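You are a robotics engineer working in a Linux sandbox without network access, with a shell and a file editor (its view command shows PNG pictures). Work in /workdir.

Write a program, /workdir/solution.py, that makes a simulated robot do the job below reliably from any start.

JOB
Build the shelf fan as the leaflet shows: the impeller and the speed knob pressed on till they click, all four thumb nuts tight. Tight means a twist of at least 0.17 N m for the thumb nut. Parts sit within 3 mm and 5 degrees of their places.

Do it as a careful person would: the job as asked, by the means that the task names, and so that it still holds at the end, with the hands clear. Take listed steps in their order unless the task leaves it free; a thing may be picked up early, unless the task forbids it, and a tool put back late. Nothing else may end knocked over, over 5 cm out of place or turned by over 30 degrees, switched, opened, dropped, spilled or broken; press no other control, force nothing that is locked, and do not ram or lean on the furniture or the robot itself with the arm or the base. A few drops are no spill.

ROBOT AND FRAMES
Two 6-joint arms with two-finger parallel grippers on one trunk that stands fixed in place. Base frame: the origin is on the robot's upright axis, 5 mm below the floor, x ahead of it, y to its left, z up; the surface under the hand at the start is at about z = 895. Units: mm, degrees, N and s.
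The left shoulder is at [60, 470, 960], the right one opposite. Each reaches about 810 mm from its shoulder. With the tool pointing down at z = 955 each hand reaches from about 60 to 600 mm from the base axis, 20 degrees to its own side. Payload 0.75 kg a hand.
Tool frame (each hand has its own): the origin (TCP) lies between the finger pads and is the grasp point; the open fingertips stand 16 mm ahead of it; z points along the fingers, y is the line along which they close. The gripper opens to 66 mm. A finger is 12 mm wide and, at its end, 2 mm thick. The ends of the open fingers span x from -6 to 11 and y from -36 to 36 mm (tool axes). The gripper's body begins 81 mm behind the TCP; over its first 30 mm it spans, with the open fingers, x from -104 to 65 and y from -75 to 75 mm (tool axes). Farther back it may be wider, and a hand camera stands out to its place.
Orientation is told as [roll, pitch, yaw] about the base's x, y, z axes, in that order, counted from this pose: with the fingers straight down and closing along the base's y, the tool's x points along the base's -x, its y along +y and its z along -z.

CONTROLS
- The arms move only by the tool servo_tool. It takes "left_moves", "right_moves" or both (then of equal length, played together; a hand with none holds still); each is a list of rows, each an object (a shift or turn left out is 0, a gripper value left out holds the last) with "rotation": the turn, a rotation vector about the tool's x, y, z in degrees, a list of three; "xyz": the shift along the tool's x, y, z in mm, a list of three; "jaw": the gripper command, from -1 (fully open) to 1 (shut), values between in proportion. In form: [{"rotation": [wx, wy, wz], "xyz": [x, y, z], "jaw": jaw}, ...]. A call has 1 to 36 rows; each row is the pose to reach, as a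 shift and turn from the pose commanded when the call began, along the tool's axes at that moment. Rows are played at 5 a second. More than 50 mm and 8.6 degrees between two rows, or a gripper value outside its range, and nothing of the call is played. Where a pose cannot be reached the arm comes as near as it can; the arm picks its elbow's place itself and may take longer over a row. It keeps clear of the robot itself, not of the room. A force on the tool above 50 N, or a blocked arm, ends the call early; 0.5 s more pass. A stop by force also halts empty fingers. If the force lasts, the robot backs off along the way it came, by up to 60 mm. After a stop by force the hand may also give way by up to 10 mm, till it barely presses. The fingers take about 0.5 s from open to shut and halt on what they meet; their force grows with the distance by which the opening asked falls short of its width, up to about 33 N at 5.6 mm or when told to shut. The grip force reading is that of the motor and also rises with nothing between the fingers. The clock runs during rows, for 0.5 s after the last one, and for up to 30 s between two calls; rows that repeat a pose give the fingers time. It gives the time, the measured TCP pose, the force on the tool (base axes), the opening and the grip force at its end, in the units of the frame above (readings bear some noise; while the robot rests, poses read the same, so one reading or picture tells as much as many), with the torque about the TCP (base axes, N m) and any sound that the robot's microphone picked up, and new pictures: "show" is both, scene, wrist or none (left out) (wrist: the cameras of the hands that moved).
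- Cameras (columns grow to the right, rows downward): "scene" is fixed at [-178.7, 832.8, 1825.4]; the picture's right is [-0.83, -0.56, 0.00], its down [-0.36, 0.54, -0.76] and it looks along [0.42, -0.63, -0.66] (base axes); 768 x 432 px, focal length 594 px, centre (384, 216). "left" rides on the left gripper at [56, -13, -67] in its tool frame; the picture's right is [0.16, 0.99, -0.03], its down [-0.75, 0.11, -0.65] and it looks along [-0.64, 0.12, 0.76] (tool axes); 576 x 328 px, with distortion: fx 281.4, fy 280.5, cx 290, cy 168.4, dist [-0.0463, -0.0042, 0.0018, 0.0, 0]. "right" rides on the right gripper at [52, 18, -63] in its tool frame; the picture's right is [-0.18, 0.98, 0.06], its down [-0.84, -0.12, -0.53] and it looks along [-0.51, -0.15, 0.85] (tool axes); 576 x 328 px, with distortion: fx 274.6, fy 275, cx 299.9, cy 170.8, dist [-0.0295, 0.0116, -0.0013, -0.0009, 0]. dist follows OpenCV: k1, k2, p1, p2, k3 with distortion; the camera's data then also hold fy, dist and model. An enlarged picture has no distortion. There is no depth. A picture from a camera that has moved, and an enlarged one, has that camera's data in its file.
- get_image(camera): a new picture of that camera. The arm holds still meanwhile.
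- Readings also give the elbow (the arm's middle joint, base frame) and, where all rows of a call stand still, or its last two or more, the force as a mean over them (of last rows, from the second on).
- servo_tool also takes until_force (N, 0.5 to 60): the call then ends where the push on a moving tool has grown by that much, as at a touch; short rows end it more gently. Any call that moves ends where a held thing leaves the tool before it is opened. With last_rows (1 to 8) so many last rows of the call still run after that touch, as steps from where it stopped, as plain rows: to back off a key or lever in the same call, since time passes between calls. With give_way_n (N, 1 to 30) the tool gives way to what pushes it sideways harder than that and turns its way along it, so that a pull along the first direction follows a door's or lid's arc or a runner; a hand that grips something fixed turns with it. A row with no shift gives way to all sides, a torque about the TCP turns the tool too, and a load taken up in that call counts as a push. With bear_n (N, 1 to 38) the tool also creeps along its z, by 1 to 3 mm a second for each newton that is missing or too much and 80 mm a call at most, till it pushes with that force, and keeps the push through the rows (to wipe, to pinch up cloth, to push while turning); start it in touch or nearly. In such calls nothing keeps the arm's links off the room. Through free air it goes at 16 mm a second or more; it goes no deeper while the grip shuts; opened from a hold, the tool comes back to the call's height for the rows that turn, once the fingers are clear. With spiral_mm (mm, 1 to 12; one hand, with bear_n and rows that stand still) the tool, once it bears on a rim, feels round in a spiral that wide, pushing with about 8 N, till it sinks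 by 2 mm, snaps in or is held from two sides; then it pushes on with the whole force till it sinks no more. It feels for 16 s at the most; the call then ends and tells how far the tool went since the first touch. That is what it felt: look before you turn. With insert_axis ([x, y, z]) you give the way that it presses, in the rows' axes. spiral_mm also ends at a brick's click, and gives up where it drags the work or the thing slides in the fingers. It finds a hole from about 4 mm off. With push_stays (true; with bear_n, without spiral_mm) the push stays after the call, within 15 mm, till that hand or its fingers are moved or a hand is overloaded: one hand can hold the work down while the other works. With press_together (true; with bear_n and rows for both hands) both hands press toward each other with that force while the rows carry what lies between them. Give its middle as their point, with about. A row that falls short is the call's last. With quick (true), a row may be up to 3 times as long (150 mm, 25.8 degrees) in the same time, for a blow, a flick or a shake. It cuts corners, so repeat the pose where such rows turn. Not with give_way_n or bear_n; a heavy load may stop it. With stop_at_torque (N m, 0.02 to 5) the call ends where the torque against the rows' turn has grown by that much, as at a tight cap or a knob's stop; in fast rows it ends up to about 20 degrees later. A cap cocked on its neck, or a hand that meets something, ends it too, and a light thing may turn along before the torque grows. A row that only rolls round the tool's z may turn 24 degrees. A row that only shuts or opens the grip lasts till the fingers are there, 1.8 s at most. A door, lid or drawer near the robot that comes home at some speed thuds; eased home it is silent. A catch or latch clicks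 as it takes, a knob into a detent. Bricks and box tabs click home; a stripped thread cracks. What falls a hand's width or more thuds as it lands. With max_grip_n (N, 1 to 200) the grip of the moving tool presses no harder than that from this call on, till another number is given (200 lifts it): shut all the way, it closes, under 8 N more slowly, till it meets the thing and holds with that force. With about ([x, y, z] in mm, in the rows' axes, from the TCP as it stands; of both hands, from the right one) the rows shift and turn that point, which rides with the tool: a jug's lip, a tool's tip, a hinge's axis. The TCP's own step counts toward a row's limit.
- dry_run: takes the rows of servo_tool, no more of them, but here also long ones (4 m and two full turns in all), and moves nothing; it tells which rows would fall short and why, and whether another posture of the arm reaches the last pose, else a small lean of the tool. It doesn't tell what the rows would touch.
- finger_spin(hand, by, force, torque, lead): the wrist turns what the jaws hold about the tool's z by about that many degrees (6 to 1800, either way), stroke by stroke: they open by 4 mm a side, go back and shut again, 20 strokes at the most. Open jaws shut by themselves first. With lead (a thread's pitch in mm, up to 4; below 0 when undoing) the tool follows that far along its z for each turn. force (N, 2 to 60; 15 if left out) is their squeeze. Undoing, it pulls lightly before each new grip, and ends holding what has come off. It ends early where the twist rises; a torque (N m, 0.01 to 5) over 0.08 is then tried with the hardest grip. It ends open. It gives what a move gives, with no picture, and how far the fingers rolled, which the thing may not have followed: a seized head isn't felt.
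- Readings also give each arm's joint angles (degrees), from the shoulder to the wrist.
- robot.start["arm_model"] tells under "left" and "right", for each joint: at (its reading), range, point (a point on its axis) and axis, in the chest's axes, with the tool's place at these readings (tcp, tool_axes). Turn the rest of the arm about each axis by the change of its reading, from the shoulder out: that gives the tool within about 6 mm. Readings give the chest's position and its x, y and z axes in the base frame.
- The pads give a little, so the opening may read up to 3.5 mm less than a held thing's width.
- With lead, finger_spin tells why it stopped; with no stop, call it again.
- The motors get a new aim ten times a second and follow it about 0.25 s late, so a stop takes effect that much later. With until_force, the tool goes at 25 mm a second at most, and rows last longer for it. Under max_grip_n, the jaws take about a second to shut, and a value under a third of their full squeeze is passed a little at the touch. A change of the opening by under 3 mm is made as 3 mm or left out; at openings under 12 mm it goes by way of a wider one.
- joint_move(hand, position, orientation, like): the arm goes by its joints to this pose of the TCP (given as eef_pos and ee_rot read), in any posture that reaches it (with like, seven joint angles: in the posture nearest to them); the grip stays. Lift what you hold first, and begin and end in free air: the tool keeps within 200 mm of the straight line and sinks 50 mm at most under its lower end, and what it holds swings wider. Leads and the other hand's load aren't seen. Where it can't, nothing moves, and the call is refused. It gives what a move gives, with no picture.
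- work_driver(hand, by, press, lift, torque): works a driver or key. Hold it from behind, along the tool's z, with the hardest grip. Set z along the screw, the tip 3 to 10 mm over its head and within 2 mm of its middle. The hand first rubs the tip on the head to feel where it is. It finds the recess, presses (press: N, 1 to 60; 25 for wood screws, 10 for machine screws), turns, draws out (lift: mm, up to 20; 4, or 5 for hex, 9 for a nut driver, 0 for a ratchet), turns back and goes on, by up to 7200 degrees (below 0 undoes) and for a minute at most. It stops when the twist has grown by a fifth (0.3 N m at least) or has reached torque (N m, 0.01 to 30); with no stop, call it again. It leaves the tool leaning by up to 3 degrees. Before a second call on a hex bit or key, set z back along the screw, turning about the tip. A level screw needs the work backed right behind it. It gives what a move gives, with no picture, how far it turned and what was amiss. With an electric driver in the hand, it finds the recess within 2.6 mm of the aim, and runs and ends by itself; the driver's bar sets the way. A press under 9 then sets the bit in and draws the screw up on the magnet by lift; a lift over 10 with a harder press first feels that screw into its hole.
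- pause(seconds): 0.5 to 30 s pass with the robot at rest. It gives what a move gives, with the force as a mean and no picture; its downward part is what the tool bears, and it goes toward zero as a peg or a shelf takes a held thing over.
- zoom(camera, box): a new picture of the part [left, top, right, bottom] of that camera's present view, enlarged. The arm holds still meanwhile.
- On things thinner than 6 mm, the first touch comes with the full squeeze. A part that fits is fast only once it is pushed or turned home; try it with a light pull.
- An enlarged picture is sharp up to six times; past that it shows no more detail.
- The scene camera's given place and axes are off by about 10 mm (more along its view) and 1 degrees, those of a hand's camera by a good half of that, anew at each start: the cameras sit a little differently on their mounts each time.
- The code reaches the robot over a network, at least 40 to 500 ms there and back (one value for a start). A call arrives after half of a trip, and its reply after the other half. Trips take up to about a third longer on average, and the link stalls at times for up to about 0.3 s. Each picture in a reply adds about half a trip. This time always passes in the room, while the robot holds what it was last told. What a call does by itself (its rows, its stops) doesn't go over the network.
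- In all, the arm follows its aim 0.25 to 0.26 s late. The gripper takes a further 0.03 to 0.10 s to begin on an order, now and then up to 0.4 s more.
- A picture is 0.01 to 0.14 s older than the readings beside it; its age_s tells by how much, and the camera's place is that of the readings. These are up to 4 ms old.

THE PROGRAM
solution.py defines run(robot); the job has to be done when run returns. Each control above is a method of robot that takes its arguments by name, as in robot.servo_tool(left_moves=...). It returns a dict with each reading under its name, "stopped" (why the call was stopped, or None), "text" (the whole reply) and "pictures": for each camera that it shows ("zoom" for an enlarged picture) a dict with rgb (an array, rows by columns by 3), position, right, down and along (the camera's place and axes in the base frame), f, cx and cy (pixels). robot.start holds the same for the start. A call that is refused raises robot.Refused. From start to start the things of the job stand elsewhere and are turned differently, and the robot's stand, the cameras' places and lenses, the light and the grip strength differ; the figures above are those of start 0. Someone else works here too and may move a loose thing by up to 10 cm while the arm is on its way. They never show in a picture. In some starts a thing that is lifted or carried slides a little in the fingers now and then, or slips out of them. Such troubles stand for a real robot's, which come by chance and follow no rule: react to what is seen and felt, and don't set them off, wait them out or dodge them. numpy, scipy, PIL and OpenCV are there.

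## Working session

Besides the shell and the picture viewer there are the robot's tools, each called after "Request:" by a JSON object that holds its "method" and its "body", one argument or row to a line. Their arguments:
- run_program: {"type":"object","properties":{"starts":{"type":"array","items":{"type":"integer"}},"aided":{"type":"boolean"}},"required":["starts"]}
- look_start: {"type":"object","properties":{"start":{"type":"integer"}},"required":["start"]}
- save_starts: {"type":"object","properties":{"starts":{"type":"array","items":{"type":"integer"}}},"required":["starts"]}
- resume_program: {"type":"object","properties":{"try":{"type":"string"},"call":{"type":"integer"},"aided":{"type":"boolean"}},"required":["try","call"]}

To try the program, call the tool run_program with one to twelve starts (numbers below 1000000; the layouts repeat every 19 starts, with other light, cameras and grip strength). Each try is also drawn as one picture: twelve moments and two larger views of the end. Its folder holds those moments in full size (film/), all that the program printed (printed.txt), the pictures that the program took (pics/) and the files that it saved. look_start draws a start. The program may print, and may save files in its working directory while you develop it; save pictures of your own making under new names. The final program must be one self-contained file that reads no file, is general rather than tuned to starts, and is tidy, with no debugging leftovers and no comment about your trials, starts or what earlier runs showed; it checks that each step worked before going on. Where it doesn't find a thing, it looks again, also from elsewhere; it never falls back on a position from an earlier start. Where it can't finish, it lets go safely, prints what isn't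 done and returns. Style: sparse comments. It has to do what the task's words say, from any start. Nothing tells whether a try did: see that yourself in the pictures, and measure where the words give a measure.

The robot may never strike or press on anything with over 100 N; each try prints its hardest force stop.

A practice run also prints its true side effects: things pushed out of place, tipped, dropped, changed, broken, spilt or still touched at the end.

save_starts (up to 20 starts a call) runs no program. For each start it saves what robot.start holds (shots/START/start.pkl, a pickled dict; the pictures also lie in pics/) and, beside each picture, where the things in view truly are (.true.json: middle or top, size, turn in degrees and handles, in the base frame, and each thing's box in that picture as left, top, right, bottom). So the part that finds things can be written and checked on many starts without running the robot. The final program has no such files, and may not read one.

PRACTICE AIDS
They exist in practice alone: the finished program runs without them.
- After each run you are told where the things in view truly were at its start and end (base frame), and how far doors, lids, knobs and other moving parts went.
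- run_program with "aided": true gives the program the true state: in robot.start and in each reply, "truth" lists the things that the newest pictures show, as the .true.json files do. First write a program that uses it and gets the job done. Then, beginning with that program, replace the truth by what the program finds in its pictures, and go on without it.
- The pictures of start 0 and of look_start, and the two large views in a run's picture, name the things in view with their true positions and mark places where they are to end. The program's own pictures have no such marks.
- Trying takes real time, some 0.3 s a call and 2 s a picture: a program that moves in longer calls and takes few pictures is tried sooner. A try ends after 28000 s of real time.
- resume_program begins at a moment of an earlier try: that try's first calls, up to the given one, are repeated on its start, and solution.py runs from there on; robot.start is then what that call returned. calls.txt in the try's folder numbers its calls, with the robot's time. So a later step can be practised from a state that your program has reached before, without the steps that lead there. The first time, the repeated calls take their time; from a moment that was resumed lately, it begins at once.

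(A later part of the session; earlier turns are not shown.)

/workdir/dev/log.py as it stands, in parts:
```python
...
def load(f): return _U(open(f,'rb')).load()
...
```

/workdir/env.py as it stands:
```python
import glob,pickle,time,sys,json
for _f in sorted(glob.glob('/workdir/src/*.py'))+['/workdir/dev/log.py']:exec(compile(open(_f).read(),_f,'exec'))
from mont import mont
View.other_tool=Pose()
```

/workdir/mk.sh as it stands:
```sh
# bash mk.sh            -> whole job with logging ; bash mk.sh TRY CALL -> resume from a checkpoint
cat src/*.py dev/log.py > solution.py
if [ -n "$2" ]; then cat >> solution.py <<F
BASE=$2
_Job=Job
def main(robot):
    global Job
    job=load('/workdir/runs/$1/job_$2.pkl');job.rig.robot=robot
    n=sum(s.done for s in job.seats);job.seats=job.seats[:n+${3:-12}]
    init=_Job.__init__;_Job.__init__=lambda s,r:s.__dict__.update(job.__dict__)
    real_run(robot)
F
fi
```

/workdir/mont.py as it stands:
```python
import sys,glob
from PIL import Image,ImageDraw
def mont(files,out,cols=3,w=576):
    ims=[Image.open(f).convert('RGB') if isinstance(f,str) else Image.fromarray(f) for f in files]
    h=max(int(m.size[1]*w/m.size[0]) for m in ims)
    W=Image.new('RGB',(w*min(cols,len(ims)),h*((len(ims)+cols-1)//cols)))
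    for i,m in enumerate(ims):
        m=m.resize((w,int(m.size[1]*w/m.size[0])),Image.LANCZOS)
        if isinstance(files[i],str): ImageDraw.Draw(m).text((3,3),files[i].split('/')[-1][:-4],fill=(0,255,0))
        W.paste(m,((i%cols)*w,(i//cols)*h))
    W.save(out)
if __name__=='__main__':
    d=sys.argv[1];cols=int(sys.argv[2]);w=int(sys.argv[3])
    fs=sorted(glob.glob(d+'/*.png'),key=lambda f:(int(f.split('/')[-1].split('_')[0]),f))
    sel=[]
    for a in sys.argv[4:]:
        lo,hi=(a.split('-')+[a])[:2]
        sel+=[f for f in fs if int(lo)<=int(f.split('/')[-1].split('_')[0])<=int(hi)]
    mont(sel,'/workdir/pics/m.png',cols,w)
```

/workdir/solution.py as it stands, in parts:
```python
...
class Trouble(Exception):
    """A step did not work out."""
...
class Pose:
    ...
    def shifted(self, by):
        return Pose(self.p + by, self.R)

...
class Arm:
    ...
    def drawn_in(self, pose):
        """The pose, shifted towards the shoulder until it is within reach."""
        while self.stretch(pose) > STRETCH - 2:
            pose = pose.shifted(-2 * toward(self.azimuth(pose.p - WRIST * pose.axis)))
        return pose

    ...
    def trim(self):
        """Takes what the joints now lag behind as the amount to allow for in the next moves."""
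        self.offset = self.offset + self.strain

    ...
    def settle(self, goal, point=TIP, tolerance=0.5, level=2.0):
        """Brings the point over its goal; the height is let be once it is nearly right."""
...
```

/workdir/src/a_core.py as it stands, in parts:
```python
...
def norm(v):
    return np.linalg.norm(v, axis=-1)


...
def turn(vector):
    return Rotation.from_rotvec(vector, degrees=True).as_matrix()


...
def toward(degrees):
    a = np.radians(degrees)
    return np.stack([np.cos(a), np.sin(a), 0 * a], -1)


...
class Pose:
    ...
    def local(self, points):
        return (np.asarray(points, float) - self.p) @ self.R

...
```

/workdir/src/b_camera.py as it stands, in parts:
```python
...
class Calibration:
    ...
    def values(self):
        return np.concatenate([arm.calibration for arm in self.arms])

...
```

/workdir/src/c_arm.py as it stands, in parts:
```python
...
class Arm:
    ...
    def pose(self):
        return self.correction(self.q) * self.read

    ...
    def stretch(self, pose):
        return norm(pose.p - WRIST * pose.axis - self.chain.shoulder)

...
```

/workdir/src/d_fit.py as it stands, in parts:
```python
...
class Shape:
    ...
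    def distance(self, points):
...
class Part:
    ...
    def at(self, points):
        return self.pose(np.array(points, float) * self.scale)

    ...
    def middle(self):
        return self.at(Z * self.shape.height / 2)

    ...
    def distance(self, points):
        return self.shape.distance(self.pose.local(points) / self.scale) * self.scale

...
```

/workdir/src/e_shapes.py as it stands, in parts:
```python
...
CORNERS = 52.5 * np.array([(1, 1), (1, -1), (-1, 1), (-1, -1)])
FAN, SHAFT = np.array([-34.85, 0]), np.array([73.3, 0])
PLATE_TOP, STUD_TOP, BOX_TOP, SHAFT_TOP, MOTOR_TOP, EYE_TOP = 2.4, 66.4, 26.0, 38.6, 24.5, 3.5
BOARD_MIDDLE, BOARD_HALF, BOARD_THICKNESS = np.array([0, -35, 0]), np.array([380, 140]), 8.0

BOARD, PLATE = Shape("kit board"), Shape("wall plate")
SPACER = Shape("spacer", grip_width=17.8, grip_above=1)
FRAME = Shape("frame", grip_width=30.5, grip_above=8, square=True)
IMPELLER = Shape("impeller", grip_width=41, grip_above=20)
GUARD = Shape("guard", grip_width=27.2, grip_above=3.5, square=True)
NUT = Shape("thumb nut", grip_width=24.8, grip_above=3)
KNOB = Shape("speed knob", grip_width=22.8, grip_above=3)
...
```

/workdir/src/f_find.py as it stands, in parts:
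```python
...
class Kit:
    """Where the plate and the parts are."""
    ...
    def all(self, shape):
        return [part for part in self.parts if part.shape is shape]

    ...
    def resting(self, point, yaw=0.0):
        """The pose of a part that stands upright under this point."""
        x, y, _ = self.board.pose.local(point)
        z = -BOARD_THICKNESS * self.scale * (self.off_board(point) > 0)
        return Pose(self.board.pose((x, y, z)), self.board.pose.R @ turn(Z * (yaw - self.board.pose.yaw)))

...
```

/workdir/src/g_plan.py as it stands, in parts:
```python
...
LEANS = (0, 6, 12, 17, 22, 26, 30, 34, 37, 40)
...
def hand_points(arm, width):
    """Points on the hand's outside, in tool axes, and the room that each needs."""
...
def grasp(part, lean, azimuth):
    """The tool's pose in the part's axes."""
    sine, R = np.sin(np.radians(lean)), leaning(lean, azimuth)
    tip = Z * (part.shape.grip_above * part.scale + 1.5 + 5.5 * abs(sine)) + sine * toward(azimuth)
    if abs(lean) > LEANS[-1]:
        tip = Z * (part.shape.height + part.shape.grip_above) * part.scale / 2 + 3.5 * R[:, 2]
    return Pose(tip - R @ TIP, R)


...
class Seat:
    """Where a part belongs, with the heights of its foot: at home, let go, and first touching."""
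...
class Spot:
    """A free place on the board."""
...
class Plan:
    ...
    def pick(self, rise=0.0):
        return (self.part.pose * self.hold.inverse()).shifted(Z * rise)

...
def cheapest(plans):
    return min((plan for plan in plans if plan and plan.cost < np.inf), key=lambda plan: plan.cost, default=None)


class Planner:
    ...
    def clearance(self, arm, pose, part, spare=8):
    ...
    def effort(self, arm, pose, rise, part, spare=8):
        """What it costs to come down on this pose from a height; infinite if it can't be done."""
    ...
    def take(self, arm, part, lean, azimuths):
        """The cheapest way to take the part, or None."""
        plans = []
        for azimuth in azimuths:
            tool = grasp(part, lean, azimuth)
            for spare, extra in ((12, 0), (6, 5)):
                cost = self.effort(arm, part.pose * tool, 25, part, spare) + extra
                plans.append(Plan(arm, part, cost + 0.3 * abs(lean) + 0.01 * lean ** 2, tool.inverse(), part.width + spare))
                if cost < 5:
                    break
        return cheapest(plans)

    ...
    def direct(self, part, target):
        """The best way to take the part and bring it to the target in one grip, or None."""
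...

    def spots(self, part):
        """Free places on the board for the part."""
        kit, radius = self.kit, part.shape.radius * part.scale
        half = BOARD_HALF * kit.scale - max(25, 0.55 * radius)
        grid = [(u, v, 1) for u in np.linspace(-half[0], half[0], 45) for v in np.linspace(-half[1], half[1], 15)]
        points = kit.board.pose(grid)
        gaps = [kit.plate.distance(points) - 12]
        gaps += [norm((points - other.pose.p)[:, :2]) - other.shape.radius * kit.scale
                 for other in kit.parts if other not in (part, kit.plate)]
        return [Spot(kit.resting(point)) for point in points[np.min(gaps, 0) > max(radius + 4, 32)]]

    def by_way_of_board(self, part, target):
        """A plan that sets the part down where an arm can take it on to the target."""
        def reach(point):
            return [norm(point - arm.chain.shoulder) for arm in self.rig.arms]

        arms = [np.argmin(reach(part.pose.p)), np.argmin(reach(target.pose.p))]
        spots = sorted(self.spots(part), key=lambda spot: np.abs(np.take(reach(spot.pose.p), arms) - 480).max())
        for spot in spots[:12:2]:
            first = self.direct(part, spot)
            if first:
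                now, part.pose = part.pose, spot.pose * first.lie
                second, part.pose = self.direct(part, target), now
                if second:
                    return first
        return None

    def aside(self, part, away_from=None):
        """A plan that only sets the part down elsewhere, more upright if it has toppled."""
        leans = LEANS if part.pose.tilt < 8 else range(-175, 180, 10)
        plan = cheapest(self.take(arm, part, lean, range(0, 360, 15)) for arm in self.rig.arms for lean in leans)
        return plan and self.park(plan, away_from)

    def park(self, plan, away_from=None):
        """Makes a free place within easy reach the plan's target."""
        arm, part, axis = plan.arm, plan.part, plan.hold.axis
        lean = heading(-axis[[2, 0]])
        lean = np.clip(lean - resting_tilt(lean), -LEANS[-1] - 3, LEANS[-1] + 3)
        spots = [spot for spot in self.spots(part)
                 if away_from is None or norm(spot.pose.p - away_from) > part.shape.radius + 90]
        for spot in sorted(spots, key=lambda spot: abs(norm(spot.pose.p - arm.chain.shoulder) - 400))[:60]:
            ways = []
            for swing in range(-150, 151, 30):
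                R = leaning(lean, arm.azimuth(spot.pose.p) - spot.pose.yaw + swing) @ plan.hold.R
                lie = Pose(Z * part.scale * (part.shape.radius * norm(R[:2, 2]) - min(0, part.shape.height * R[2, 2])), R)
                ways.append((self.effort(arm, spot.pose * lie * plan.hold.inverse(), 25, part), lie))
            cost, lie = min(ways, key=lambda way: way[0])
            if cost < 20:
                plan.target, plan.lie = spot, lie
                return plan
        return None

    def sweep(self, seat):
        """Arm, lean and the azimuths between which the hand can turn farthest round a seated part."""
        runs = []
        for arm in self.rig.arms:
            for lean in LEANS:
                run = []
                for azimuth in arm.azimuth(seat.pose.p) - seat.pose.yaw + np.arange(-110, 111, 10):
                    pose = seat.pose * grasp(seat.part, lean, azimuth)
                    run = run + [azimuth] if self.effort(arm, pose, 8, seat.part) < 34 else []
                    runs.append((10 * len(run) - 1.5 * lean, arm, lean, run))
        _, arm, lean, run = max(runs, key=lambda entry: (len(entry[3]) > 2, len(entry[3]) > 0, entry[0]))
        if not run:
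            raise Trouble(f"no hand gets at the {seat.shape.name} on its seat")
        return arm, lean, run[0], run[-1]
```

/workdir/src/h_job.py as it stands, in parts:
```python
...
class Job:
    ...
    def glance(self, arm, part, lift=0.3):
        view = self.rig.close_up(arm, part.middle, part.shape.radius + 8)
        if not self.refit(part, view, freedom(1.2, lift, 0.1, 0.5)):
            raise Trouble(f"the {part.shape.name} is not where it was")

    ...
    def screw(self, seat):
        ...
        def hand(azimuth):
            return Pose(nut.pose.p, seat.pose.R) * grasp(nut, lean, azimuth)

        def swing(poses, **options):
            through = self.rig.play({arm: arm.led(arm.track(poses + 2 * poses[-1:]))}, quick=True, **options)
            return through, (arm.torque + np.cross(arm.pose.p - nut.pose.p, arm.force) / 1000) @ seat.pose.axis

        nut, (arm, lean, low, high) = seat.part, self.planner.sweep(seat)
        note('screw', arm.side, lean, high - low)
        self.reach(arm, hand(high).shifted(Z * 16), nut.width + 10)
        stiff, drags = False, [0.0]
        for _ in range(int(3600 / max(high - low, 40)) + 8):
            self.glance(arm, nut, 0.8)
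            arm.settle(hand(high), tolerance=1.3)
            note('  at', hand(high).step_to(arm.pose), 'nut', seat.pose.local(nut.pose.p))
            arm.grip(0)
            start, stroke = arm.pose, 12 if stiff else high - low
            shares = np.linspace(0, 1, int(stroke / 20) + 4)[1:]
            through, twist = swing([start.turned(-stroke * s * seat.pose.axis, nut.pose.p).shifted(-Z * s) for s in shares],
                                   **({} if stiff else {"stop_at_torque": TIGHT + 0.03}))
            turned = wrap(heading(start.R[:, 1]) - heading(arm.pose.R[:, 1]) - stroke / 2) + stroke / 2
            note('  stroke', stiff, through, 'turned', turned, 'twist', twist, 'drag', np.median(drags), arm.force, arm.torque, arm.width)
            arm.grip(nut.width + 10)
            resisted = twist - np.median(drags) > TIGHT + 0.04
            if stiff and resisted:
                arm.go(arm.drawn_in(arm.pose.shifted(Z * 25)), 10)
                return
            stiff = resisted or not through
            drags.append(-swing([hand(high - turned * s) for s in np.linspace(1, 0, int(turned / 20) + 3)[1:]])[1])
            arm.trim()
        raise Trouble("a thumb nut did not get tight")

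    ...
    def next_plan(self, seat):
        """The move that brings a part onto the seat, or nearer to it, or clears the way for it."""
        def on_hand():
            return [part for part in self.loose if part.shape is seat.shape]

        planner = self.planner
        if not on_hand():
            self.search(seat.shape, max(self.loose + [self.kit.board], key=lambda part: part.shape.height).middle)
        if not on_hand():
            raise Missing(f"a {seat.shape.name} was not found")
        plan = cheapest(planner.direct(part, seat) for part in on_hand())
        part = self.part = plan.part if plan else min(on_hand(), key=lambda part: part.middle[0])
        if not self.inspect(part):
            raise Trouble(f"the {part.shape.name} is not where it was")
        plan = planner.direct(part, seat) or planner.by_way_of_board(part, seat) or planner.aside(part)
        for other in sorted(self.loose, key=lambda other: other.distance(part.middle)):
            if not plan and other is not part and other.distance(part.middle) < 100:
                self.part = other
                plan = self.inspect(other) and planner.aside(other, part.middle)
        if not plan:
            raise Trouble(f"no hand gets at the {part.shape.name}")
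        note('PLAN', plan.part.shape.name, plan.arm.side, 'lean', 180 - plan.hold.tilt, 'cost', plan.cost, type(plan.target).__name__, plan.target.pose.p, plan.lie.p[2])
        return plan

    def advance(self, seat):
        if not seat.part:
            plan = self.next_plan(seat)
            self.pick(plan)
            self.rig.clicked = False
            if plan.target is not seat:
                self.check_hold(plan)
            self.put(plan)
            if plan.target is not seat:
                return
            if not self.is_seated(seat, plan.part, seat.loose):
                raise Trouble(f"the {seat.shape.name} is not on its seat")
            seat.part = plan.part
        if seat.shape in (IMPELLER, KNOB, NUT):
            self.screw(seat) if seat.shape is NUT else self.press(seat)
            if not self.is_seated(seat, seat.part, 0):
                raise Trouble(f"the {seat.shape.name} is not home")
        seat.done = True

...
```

```bash
cd /workdir && ls runs/*/job0.pkl sv/ && cat > t_plan.py <<'E'
exec(open('env.py').read())
job=load(sorted(glob.glob('runs/01*/job0.pkl'))[-1]);rig=job.rig
NAMES={'frame':FRAME,'impeller':IMPELLER,'guard':GUARD,'spacer':SPACER,'knob':KNOB,'nut':NUT}
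def kit_of(s):
    seen={}
    for c in ('scene','left','right'):
        for t in json.load(open(f'shots/{s}/pics/000_{c}.true.json'))['things']:
            if 'size' in t: seen[(t['name'],tuple(t['centre']))]=t
    T=list(seen.values());pl=[t for t in T if t['name'].endswith('plate')][0]
    kit=Kit.__new__(Kit);kit.plate=Part(PLATE,Pose(np.r_[pl['centre'][:2],pl['foot_top_z'][0]],turn(Z*pl['yaw'])),pl['size'][0]/210)
    kit.board=Part(BOARD,Pose(kit.plate.at(BOARD_MIDDLE),kit.plate.pose.R),kit.scale);kit.parts=[kit.plate]
    for t in T:
        sh=NAMES.get(t['name'].split()[-1])
        if sh:
            c=np.array(t['centre']);p=Part(sh,kit.resting(c,t['yaw']),kit.scale)
            if t['tilt']>3:
                l=kit.board.pose.local(c)[:2];k=np.argmax(np.abs(l)-BOARD_HALF*kit.scale);out=kit.board.pose.R[:,k]*np.sign(l[k])
                R=turn(np.cross(Z,out)*t['tilt']);p.pose=Pose(c-R[:,2]*sh.height*kit.scale/2,R)
            kit.parts.append(p)
    return kit
for n in map(int,sys.argv[1:]):
  kit=kit_of(n);P=Planner(rig,kit);t0=time.time();out=[]
  studs = sorted(FAN + CORNERS, key=lambda at: -kit.plate.at(np.r_[at, 0])[0])
  seats=[Seat(kit.plate, shape, at, *heights) for shape, places, heights in (
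            (SPACER, studs, (PLATE_TOP, 3.4, STUD_TOP)),(FRAME, [FAN], (14.4, 15.4, STUD_TOP)),(IMPELLER, [FAN], (21.0, 22.8, 52.4)),
            (GUARD, [FAN], (52.4, 53.4, STUD_TOP)),(NUT, studs, (55.9, 60.9, STUD_TOP)),(KNOB, [SHAFT], (27.0, 29.0, SHAFT_TOP))) for at in places]
  used=[kit.plate]
  for s in seats:
    L=[p for p in kit.all(s.shape) if p not in used];o=s.shape.name.split()[-1][:3]+':'
    if not L:continue
    for k in range(5):
        pl=cheapest(P.direct(p,s) for p in L);p=pl.part if pl else min(L,key=lambda p:p.middle[0]);w='d'
        if not pl:pl=P.by_way_of_board(p,s);w='b'
        if not pl:pl=P.aside(p);w='a'
        if not pl:pl=P.aside(min([q for q in kit.parts if q not in used and q is not p],key=lambda q:q.distance(p.middle)),p.middle);w='X'
        if not pl:o+='NONE';break
        pl.part.pose=pl.target.pose*pl.lie;tl=pl.part.pose.tilt
        o+='%s%s%d/%d'%(w,pl.arm.side[0].upper(),round(180-pl.hold.tilt),pl.cost)+('^%d'%pl.lie.p[2] if pl.lie.p[2]>6 else '')+('T%d'%tl if tl>1 else '')+' '
        if tl<30:pl.part.pose=kit.resting(pl.part.middle,pl.part.pose.yaw)
        if pl.target is s:break
    p.pose=s.pose;s.part=p;used.append(p)
    if s.shape in(NUT,KNOB,IMPELLER):
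        a,l,lo,hi=P.sweep(s);o+='[%s%d %d]'%(a.side[0].upper(),l,round(hi-lo))
    out.append(o.strip())
  print(n,'%.0fs'%(time.time()-t0),' '.join(out),flush=True)
E
export OMP_NUM_THREADS=1; (python3 t_plan.py 0 1 2 3 4 5 6 7 8 9 > /tmp/p1 2>&1 &  python3 t_plan.py 10 11 12 13 14 15 16 17 18 > /tmp/p2 2>&1; wait); cat /tmp/p1 /tmp/p2
```

```text
runs/012_start3/job0.pkl
runs/012_start4/job0.pkl
runs/012_start7/job0.pkl
runs/014_start4/job0.pkl
runs/014_start7/job0.pkl

sv/:
0.pkl
18.pkl
19.pkl
20.pkl
21.pkl
22.pkl
23.pkl
24.pkl
25.pkl
26.pkl
27.pkl
28.pkl
5.pkl
7.pkl
0 29s spa:dL26/16 spa:dL40/38 spa:dL6/4 spa:dL40/56^12 fra:dL26/15 imp:dL26/15 [L26 120] gua:aR12/5 aR0/0 aR0/0 aR0/0 aR0/0 nut:dL37/30 [L37 120] nut:dL40/40 [L40 60] nut:bR6/3 dL12/7 [L0 220] nut:dR30/23 [L30 120] kno:dR26/17 [R30 100]
1 14s spa:dL26/21 spa:dL12/6 spa:dL12/7 spa:dL0/1 fra:dL12/6 imp:dL12/6 [L0 220] gua:dR37/33 nut:dL30/22 [L40 120] nut:dL40/45 [L6 180] nut:dR22/13 [L17 160] nut:dR40/42 [L0 220] kno:dR17/8 [R22 140]
2 15s spa:dL34/41 spa:bL6/2 dR22/12 spa:dL26/16 spa:dL40/42 fra:dL40/37 imp:dR37/26 [R26 140] gua:dR22/13 nut:dR37/32 [R40 80] nut:dR22/14 [R30 140] nut:dR22/15 [R26 120] nut:dR6/4 [R0 220] kno:dR0/1 [R0 220]
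3 13s spa:bL12/5 dR37/38 spa:dL37/36^18 spa:dL40/34 spa:dL22/13 fra:dL37/28 imp:dL37/29 [L34 80] gua:dR37/32 nut:dR40/38 [R40 60] nut:bR12/5 dL34/27 [L34 80] nut:dR22/13 [R37 140] nut:dR37/34 [L26 140] kno:dR22/12 [R26 120]
4 15s spa:dL12/6 spa:dL26/21 spa:dL0/1 spa:dL12/6 fra:dL12/6 imp:dL12/6 [L0 220] gua:dR30/25 nut:bR0/0 dL12/7 [L6 160] nut:dR30/21 [L40 120] nut:dR37/32 [L0 220] nut:dR17/10 [L12 160] kno:dR12/6 [R6 180]
5 11s spa:dL40/60^24 spa:aL45/55T2 bL17/8 dR37/42 spa:dL26/17 spa:dL40/39 fra:dL40/41 imp:dL40/42 [L40 60] gua:dR40/44 nut:dL40/47 [L40 20] nut:dR40/44 [R40 40] nut:dR40/52 [L34 120] nut:dR26/18 [R37 120] kno:dR22/15 [R30 120]
6 15s spa:dL30/19 spa:dL12/7 spa:dL12/6 spa:dL0/3 fra:dL12/7 imp:dL12/6 [L0 220] gua:bR12/6 dL40/49 nut:dL30/20 [L34 100] nut:dL17/11 [L17 160] nut:dR34/28 [L6 160] nut:bR6/2 dL6/4 [L0 220] kno:dR30/18 [L26 80]
7 18s spa:bL22/11 dR30/21 spa:bL22/12 dR17/8 spa:dL40/43^6 spa:bL22/11 dR0/0 fra:dR37/30 imp:dR22/12 [R6 160] gua:dR12/10 nut:dR30/25 [R37 100] nut:dR17/10 [R30 160] nut:dR12/10 [R17 160] nut:dR0/2 [R0 220] kno:dR0/1 [R0 220]
8 13s spa:dR40/42^6 spa:dL37/38 spa:dL40/49^6 spa:dL26/26 fra:dL40/38 imp:dR34/22 [R30 120] gua:dR26/16 nut:dR30/20 [R40 120] nut:dR40/41 [L40 80] nut:dR12/7 [R0 220] nut:dR26/17 [L30 120] kno:dR12/6 [R0 220]
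9 26s spa:bL17/8 dR34/26 spa:dL40/57^12 spa:bL17/8 dR17/9 spa:dL30/21 fra:aL22/12 aL0/0 aL0/0 aL0/0 aL0/0 imp:dR34/22 [R34 100] gua:dR30/22 nut:dR34/25 [R34 80] nut:bR12/6 dL40/50 [L40 20] nut:dR17/9 [R22 160] nut:dR30/20 [R34 100] kno:dR17/8 [R17 140]
10 39s spa:bL26/15 dR37/31^6 spa:bL26/15 dR22/13 spa:bL26/17 dR17/10 spa:bL34/23 dR6/2 fra:dR34/26 imp:XR0/0 XR0/0 XR0/0 XR0/0 XR0/0 [R22 140] gua:dR22/12 nut:dR37/32 [R37 80] nut:dR22/15 [R26 120] nut:dR17/12 [R26 140] nut:dR0/5 [R0 220] kno:dR6/3 [R0 220]
11 10s spa:bL12/5 dR37/33^6 spa:dL40/42^6 spa:dL40/44 fra:dL40/38 imp:dL40/38 [R37 80] gua:dR37/31 nut:dR40/35 [R40 80] nut:bR12/7 dL40/39 [L40 60] nut:dR22/13 [R30 140] nut:dR37/35 [L30 120] kno:dR17/12 [R26 140]
Traceback (most recent call last):
  File "/workdir/t_plan.py", line 22, in <module>
    kit=kit_of(n);P=Planner(rig,kit);t0=time.time();out=[]
  File "/workdir/t_plan.py", line 9, in kit_of
    T=list(seen.values());pl=[t for t in T if t['name'].endswith('plate')][0]
                             ~~~~~~~~~~~~~~~~~~~~~~~~~~~~~~~~~~~~~~~~~~~~~^^^
IndexError: list index out of range
```

```bash
cd /workdir && cat > ed.py <<'E'
def sub(f,a,b):
    f='/workdir/'+f;s=open(f).read();assert s.count(a)==1,(f,a,s.count(a));open(f,'w').write(s.replace(a,b))
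E
python3 - <<'E'
from ed import sub
f='src/g_plan.py'
sub(f,'37, 40)','37, 40, 43, 46, 49)')
sub(f,'+ sine * toward(azimuth)','+ 3.5 * sine * toward(azimuth)')
sub(f,'-LEANS[-1] - 3, LEANS[-1] + 3)','-43, 43)')
sub(f,'''    def spots(self, part):
        """Free places on the board for the part."""
        kit, radius = self.kit, part.shape.radius * part.scale
        half = BOARD_HALF * kit.scale - max(25, 0.55 * radius)
        grid = [(u, v, 1) for u in np.linspace(-half[0], half[0], 45) for v in np.linspace(-half[1], half[1], 15)]
        points = kit.board.pose(grid)
        gaps = [kit.plate.distance(points) - 12]
        gaps += [norm((points - other.pose.p)[:, :2]) - other.shape.radius * kit.scale
                 for other in kit.parts if other not in (part, kit.plate)]
        return [Spot(kit.resting(point)) for point in points[np.min(gaps, 0) > max(radius + 4, 32)]]
''','''    def spots(self, part, squared=False):
        """Free places on the board for the part; squared with the plate, it can stand nearer to that."""
        kit, radius = self.kit, part.shape.radius * part.scale
        half = (BOARD_HALF - 25) * kit.scale
        grid = [(u, v, 1) for u in np.linspace(-half[0], half[0], 45) for v in np.linspace(-half[1], half[1], 15)]
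        points = kit.board.pose(grid)
        gaps = [(np.abs(kit.plate.pose.local(points)[:, :2]) - (NEST_HALF - 21 * squared) * kit.scale).max(1)]
        gaps += [norm((points - other.pose.p)[:, :2]) - other.shape.radius * kit.scale
                 for other in kit.parts if other not in (part, kit.plate)]
        free = points[np.min(gaps, 0) > max(radius + 4, 32)]
        return [Spot(kit.resting(point, kit.board.pose.yaw)) for point in free]
''')
sub(f,'''        spots = sorted(self.spots(part), key=lambda spot: np.abs(np.take(reach(spot.pose.p), arms) - 480).max())
        for spot in spots[:12:2]:''','''        spots = self.spots(part, part.shape.square)
        for spot in sorted(spots, key=lambda spot: np.abs(np.take(reach(spot.pose.p), arms) - 480).max())[:12:2]:''')
sub(f,'''                if second:
                    return first''','''                if second:
                    first.cost += second.cost + 8
                    return first''')
sub('src/e_shapes.py','BOARD_MIDDLE, BOARD_HALF','NEST_HALF = np.array([117, 82])\nBOARD_MIDDLE, BOARD_HALF')
E
python3 -c "
exec(open('env.py').read())
job=load(sorted(glob.glob('runs/01*/job0.pkl'))[-1]);arm=job.rig.arms[0];c=arm.chain
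print(norm(c.points[2]-c.points[1]),norm(c.points[4]-c.points[2]),norm(c.tool.p-c.points[4]),c.low,c.high)
for ga in (8,10,12):
  FRAME.grip_above=ga
  for sc in (.93,1):
    p=Part(FRAME,Pose(),sc);P,r=hand_points(arm,p.width+8);P=P[P[:,2]<-8]
    print(ga,sc,[round(p.distance(grasp(p,l,0)(P)).min(),1) for l in (30,34,37,40,43,46)])
"; ls shots | tr '\n' ' '
```

```text
305.8751542704964 299.97299878489065 199.76070684696734 [-175. -104.    2. -175. -105. -175.] [175.  70. 178. 175. 126. 175.]
8 0.93 [np.float64(2.5), np.float64(0.5), np.float64(-0.5), np.float64(-2.2), np.float64(-2.8), np.float64(-4.1)]
8 1 [np.float64(3.2), np.float64(2.2), np.float64(1.5), np.float64(-0.4), np.float64(-2.5), np.float64(-4.7)]
10 0.93 [np.float64(4.4), np.float64(2.3), np.float64(0.7), np.float64(-0.9), np.float64(-2.3), np.float64(-3.3)]
10 1 [np.float64(3.2), np.float64(2.2), np.float64(1.6), np.float64(0.7), np.float64(-0.5), np.float64(-2.7)]
12 0.93 [np.float64(4.9), np.float64(4.1), np.float64(2.6), np.float64(0.8), np.float64(-0.9), np.float64(-2.3)]
12 1 [np.float64(4.5), np.float64(3.1), np.float64(1.6), np.float64(0.9), np.float64(-0.1), np.float64(-1.1)]
0 1 10 11 12 13 14 15 16 17 18 19 1900 190000 190005 190015 190018 1905 1909 1911 1912 1915 1918 2 3 4 5 570003 570005 570007 570015 570018 6 7 8 9 
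```

```bash
cd /workdir && python3 - <<'E'
from ed import sub
f='src/g_plan.py'
sub(f,'''    if abs(lean) > LEANS[-1]:
        tip =''','''    if part.shape is FRAME:
        tip[2] += 0.4 * max(0, abs(lean) - 30)  # keeps the fingers off its wall
    elif abs(lean) > LEANS[-1]:
        tip =''')
sub(f,'''        plans = []
        for azimuth in azimuths:
''','''        if part.shape is FRAME and abs(lean) > 40:
            return None
        plans = []
        for azimuth in azimuths:
''')
sub('t_plan.py',"pl=[t for t in T if t['name'].endswith('plate')][0]","pl=([t for t in T if t['name'].endswith('plate')]+[dict(centre=[455,20],foot_top_z=[902],yaw=-90,size=[196])])[0]")
E
export OMP_NUM_THREADS=1; (python3 t_plan.py 0 2 3 5 6 8 9 > /tmp/p1 2>&1 &  python3 t_plan.py 10 11 13 14 15 16 17 18 > /tmp/p2 2>&1; wait); cat /tmp/p1 /tmp/p2
```

```text
0 18s spa:dL26/17 spa:dL40/39 spa:dL6/5 spa:dL46/52^18 fra:dL26/15 imp:dL26/15 [L26 120] gua:dR43/51 nut:dL40/31 [L37 120] nut:dL43/37 [L40 60] nut:dR49/56 [L0 220] nut:dR30/24 [L30 120] kno:dR26/18 [R30 100]
2 24s spa:dL37/43^6 spa:bL6/23 dR22/12 spa:dL26/16 spa:dL43/42 fra:dL40/38 imp:dR37/26 [R26 140] gua:dR22/13 nut:dR37/33 [R49 100] nut:dR22/14 [R30 140] nut:dR22/16 [R40 140] nut:dR6/4 [R0 220] kno:dR0/1 [R0 220]
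3 18s spa:dL49/62^6 spa:dL37/36^18 spa:dL40/36 spa:dL22/14 fra:dL37/28 imp:dL37/29 [L43 100] gua:dR37/33 nut:dR43/39 [R46 80] nut:dL49/60 [L43 100] nut:dR22/13 [R37 140] nut:dR40/35 [L26 140] kno:dR22/12 [R26 120]
5 15s spa:dL46/53^18 spa:bL49/109 dR37/42 spa:dL26/18 spa:dL43/38 fra:dL40/43 imp:dL43/41 [L46 80] gua:dR46/42 nut:dL49/44 [L43 40] nut:dR46/43 [R49 80] nut:dR49/47 [L34 120] nut:dR26/19 [R37 120] kno:dR22/15 [R30 120]
6 16s spa:dL30/19 spa:dL12/8 spa:dL12/6 spa:dL0/3 fra:dL12/7 imp:dL12/6 [L0 220] gua:dR49/56 nut:dL30/20 [L43 120] nut:dL17/11 [L17 160] nut:dR34/28 [L6 160] nut:dL49/63 [L0 220] kno:dR30/18 [L26 80]
8 21s spa:dR46/42^6 spa:dL40/42 spa:dL46/47 spa:dL26/27 fra:dL40/40 imp:dR34/22 [R30 120] gua:dR26/16 nut:dR30/20 [R40 120] nut:dR43/40 [L43 80] nut:dR12/7 [R0 220] nut:dR26/17 [L30 120] kno:dR12/6 [R0 220]
9 19s spa:bL17/44 dR34/28 spa:dL46/56^18 spa:dL49/58 spa:dL30/25 fra:bL26/48 dR34/23 imp:dR34/22 [R46 120] gua:dR30/22 nut:dR34/26 [R43 100] nut:dR49/50 [L46 60] nut:dR17/9 [R22 160] nut:dR30/27 [R43 120] kno:dR17/8 [R17 140]
10 24s spa:bL26/55 dR37/31^6 spa:bL26/37 dR22/14 spa:dL46/59^12 spa:bL26/28 dR6/2 fra:dR34/26 imp:dR43/52 [R26 140] gua:dR22/11 nut:dR37/33 [R46 100] nut:dR22/15 [R40 140] nut:dR17/12 [R26 140] nut:dR0/5 [R0 220] kno:dR6/3 [R0 220]
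11 16s spa:bL12/47 dR37/34^6 spa:dL37/44^6 spa:dL43/43 fra:dL40/39 imp:dL43/37 [R46 100] gua:dR37/32 nut:dR40/35 [R43 80] nut:bR12/54 dL43/38 [L40 60] nut:dR22/13 [R30 140] nut:dR37/35 [L30 120] kno:dR22/12 [R26 140]
13 21s spa:bL22/43 dR30/22 spa:dL49/81^18 spa:bL22/26 dR12/6 spa:dL37/40 fra:bL34/50 dR26/18 imp:dR30/18 [R34 120] gua:dR26/17 nut:dR30/23 [R49 120] nut:dR43/41 [R49 80] nut:dR12/7 [R0 220] nut:dR22/16 [R43 140] kno:dR12/6 [R12 160]
14 14s spa:dL49/62^6 spa:dL34/36 spa:dL37/33 spa:dL22/12 fra:dL37/29 imp:dL37/29 [L43 100] gua:bR22/49 dL37/27 nut:dL49/66 [L49 20] nut:bR17/48 dL37/30 [L40 80] nut:dR40/34 [L37 80] nut:bR17/31 dL22/13 [L30 140] kno:dR40/29 [R40 70]
15 17s spa:dL40/56^24 spa:bL12/42 dR34/28 spa:dL26/17 spa:dL46/46 fra:dL40/45 imp:dR46/40 [R40 100] gua:dR34/28 nut:dR49/60 [L46 50] nut:dR37/31 [R46 100] nut:dR37/32 [L37 120] nut:dR17/11 [R22 140] kno:dR17/9 [R17 140]
16 19s spa:dR40/32 spa:dR46/48^6 spa:dL34/29 spa:bL12/16 dR6/2 fra:bL34/47 dR22/12 imp:dR30/20 [R22 140] gua:dR22/12 nut:dR37/31 [R46 100] nut:dR22/13 [R34 140] nut:dR22/13 [R26 140] nut:dR0/2 [R0 220] kno:dR0/1 [R0 220]
17 18s spa:dL37/39^6 spa:dL49/65^6 spa:dL22/13 spa:dL37/31 fra:dL37/29 imp:dL37/31 [R37 100] gua:dR34/25 nut:dR49/56 [L40 80] nut:dR34/27 [R40 100] nut:dR37/31 [L30 140] nut:dR17/9 [R22 140] kno:dR12/7 [R12 160]
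18 23s spa:dL43/44^12 spa:bL12/55 dR37/38 spa:dL26/16 spa:XL26/15 dL40/37 fra:dL40/40 imp:dL43/37 [L43 80] gua:dR43/38 nut:dL49/47 [L43 60] nut:dR43/39 [R46 80] nut:dR46/43 [L30 120] nut:dR26/17 [R34 120] kno:dR22/12 [R26 120]
```

```bash
cd /workdir && cat > t_sweep.py <<'E'
import sys
args=sys.argv[1:];sys.argv=sys.argv[:1]
exec(open('t_plan.py').read())
for n in map(int,args):
  kit=kit_of(n);P=Planner(rig,kit);pl=kit.plate
  kit.parts=[pl]+[Part(s,Pose(pl.at(np.r_[FAN,z]),pl.pose.R),kit.scale) for s,z in((FRAME,14.4),(GUARD,52.4))]
  for at in sorted(FAN + CORNERS, key=lambda at: -kit.plate.at(np.r_[at, 0])[0])[:1]:
    seat=Seat(pl,NUT,at,55.9,60.9,STUD_TOP);nut=Part(NUT,seat.pose,kit.scale);print(n,seat.pose.p)
    for arm in rig.arms:
      for lean in (43,46,49,52):
        LEANS=(60,)
        T=[seat.pose*grasp(nut,lean,arm.azimuth(seat.pose.p)-seat.pose.yaw+s) for s in range(-50,51,10)]
        if arm.stretch(T[5])<596:print(arm.side,lean,' '.join('%d/%d'%(arm.stretch(t),P.clearance(arm,t,nut)) for t in T))
E
python3 t_sweep.py 14 5 15 9; python3 lay.py | grep "^---" | cut -c1-200 | head -8
```

```text
14 [620.29  13.92 958.44]
left 46 655/0 634/8 617/8 604/8 595/8 593/8 595/8 604/4 617/1 634/0 655/8
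left 49 650/0 627/4 609/4 595/8 586/8 583/8 586/6 595/3 609/-1 627/0 650/8
left 52 644/-4 621/0 601/2 586/7 577/8 574/6 577/3 586/0 601/-1 621/-4 644/7
right 52 661/7 638/7 619/1 604/3 595/8 591/8 595/8 604/8 619/8 638/8 661/8
5 [615.3   48.67 953.04]
left 43 635/8 616/8 599/8 587/8 579/8 577/8 579/7 587/4 599/3 616/8 635/8
left 46 630/8 609/8 591/8 578/8 570/8 567/8 570/3 578/0 591/1 609/8 630/8
left 49 624/8 602/8 583/8 569/8 560/8 557/8 560/0 569/-3 583/1 602/5 624/6
left 52 619/8 595/8 576/8 561/8 551/8 548/8 551/0 561/-3 576/-3 595/0 619/7
15 [593.67  21.62 944.04]
left 43 633/8 613/8 597/8 584/8 577/8 574/8 577/8 584/7 597/3 613/6 633/8
left 46 627/8 606/8 589/8 575/8 567/8 564/8 567/8 575/1 589/-1 606/6 627/8
left 49 622/8 600/8 581/8 567/8 558/8 555/8 558/7 567/-1 581/-3 600/1 622/5
left 52 617/8 593/8 574/8 559/8 549/8 546/8 549/6 559/-4 574/-3 593/0 617/0
right 46 655/8 634/8 616/8 603/8 595/8 592/8 595/8 603/8 616/8 634/8 655/8
right 49 649/8 627/6 609/7 594/8 586/8 583/8 586/8 594/8 609/8 627/8 649/6
right 52 644/6 621/0 601/2 586/7 577/8 574/8 577/8 586/7 601/7 621/6 644/0
9 [590.51 -93.2  948.44]
right 43 590/8 570/8 554/8 541/8 533/8 531/8 533/8 541/8 554/8 570/8 590/8
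right 46 584/8 563/8 546/8 532/8 524/8 521/8 524/8 532/8 546/8 563/8 584/8
right 49 579/8 557/8 538/6 523/7 514/8 511/8 514/8 523/8 538/8 557/8 579/8
right 52 574/7 550/7 530/3 515/1 505/3 502/8 505/8 515/8 530/8 550/8 574/8
--- 0 [316, 275, 1114] [281, -61, 1112] [([56,-12,-66],[-0.64,0.12,0.76],281,(328,576)),([51,17,-63],[-0.51,-0.15,0.85],274,(328,576))]
--- 1 [307, 284, 1151] [283, -52, 1100] [([47,-17,-64],[-0.64,0.16,0.75],214,(328,576)),([45,5,-63],[-0.6,-0.22,0.77],222,(328,576))]
--- 2 [320, 726, 1108] [276, -83, 1117] [([50,-15,-66],[-0.64,0.12,0.76],235,(328,576)),([54,16,-68],[-0.59,-0.22,0.78],242,(328,576))]
--- 3 [297, 193, 1117] [271, -96, 1116] [([50,-18,-66],[-0.55,0.08,0.83],240,(328,576)),([44,8,-62],[-0.57,-0.15,0.81],255,(328,576))]
--- 4 [307, 284, 1175] [283, -50, 1099] [([48,-16,-67],[-0.55,0.13,0.83],281,(328,576)),([56,12,-67],[-0.55,-0.14,0.82],251,(328,576))]
--- 5 [310, 170, 1109] [283, -51, 1109] [([49,-7,-65],[-0.64,0.18,0.75],255,(328,576)),([55,9,-67],[-0.62,-0.15,0.77],262,(328,576))]
--- 6 [272, 226, 1137] [300, -470, 1155] [([49,-13,-64],[-0.61,0.16,0.78],296,(328,576)),([47,10,-66],[-0.6,-0.18,0.78],264,(328,576))]
--- 7 [283, 62, 1107] [277, -221, 1161] [([50,-15,-62],[-0.52,0.16,0.84],284,(328,576)),([49,7,-66],[-0.61,-0.18,0.77],246,(328,576))]
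```

```bash
cd /workdir && python3 - <<'E'
from ed import sub
f='src/g_plan.py'
s=open(f).read();i=s.index('    def sweep(self')
open(f,'w').write(s[:i]+'''    def towards(self, part, seat):
        """The best next move for a part that belongs on the seat, or None."""
        plan = self.direct(part, seat)
        if not plan or plan.cost > 40:
            plan = cheapest([plan, self.by_way_of_board(part, seat)])
        if not plan and part.pose.tilt > 8 or part.pose.tilt > 60:
            plan = self.aside(part) or plan
        return plan

    def sweep(self, seat):
        """Arm, lean and the azimuths between which the hand can best turn round a seated part."""
        runs = []
        for arm in self.rig.arms:
            for lean in LEANS:
                first = None
                for azimuth in arm.azimuth(seat.pose.p) - seat.pose.yaw + np.arange(-110, 111, 5):
                    if self.effort(arm, seat.pose * grasp(seat.part, lean, azimuth), 0, seat.part) == np.inf:
                        first = None
                        continue
                    first = azimuth if first is None else first
                    runs.append((1900 / (azimuth - first + 1) + 0.3 * lean, arm, lean, first, azimuth))
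        if not runs:
            raise Trouble(f"no hand gets at the {seat.shape.name} on its seat")
        return min(runs, key=lambda entry: entry[0])[1:]
''')
f='src/h_job.py'
sub(f,"plan = planner.direct(part, seat) or planner.by_way_of_board(part, seat) or planner.aside(part)","plan = planner.towards(part, seat)")
sub(f,'''        if not plan:
            raise Trouble(f"no hand gets at the {part.shape.name}")''','''        plan = plan or planner.aside(part)
        if not plan:
            raise Trouble(f"no hand gets at the {part.shape.name}")''')
sub(f,'''            plan = self.next_plan(seat)
            self.pick(plan)''','''            plan = self.next_plan(seat)
            self.part = plan.part
            self.pick(plan)''')
sub(f,'''        self.reach(arm, hand(high).shifted(Z * 16), nut.width + 10)
        stiff, drags = False, [0.0]
        for _ in range(int(3600 / max(high - low, 40)) + 8):
            self.glance(arm, nut, 0.8)
''','''        stiff, drags, turned = False, [], (high - low) / 2
        self.reach(arm, hand(high - turned).shifted(Z * 16), nut.width + 10)
        arm.settle(arm.drawn_in(hand(high - turned).shifted(Z * 8)), tolerance=2, level=5)
        for _ in range(int(3600 / max(high - low, 30)) + 8):
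            drags.append(-swing([hand(high - turned * s) for s in np.linspace(1, 0, int(turned / 20) + 3)[1:]])[1])
            arm.trim()
            self.glance(arm, nut, 0.8)
''')
sub(f,'''            drags.append(-swing([hand(high - turned * s) for s in np.linspace(1, 0, int(turned / 20) + 3)[1:]])[1])
            arm.trim()
        raise''','''        raise''')
E
bash mk.sh && python3 -m py_compile solution.py
```

```text
(no output)
```

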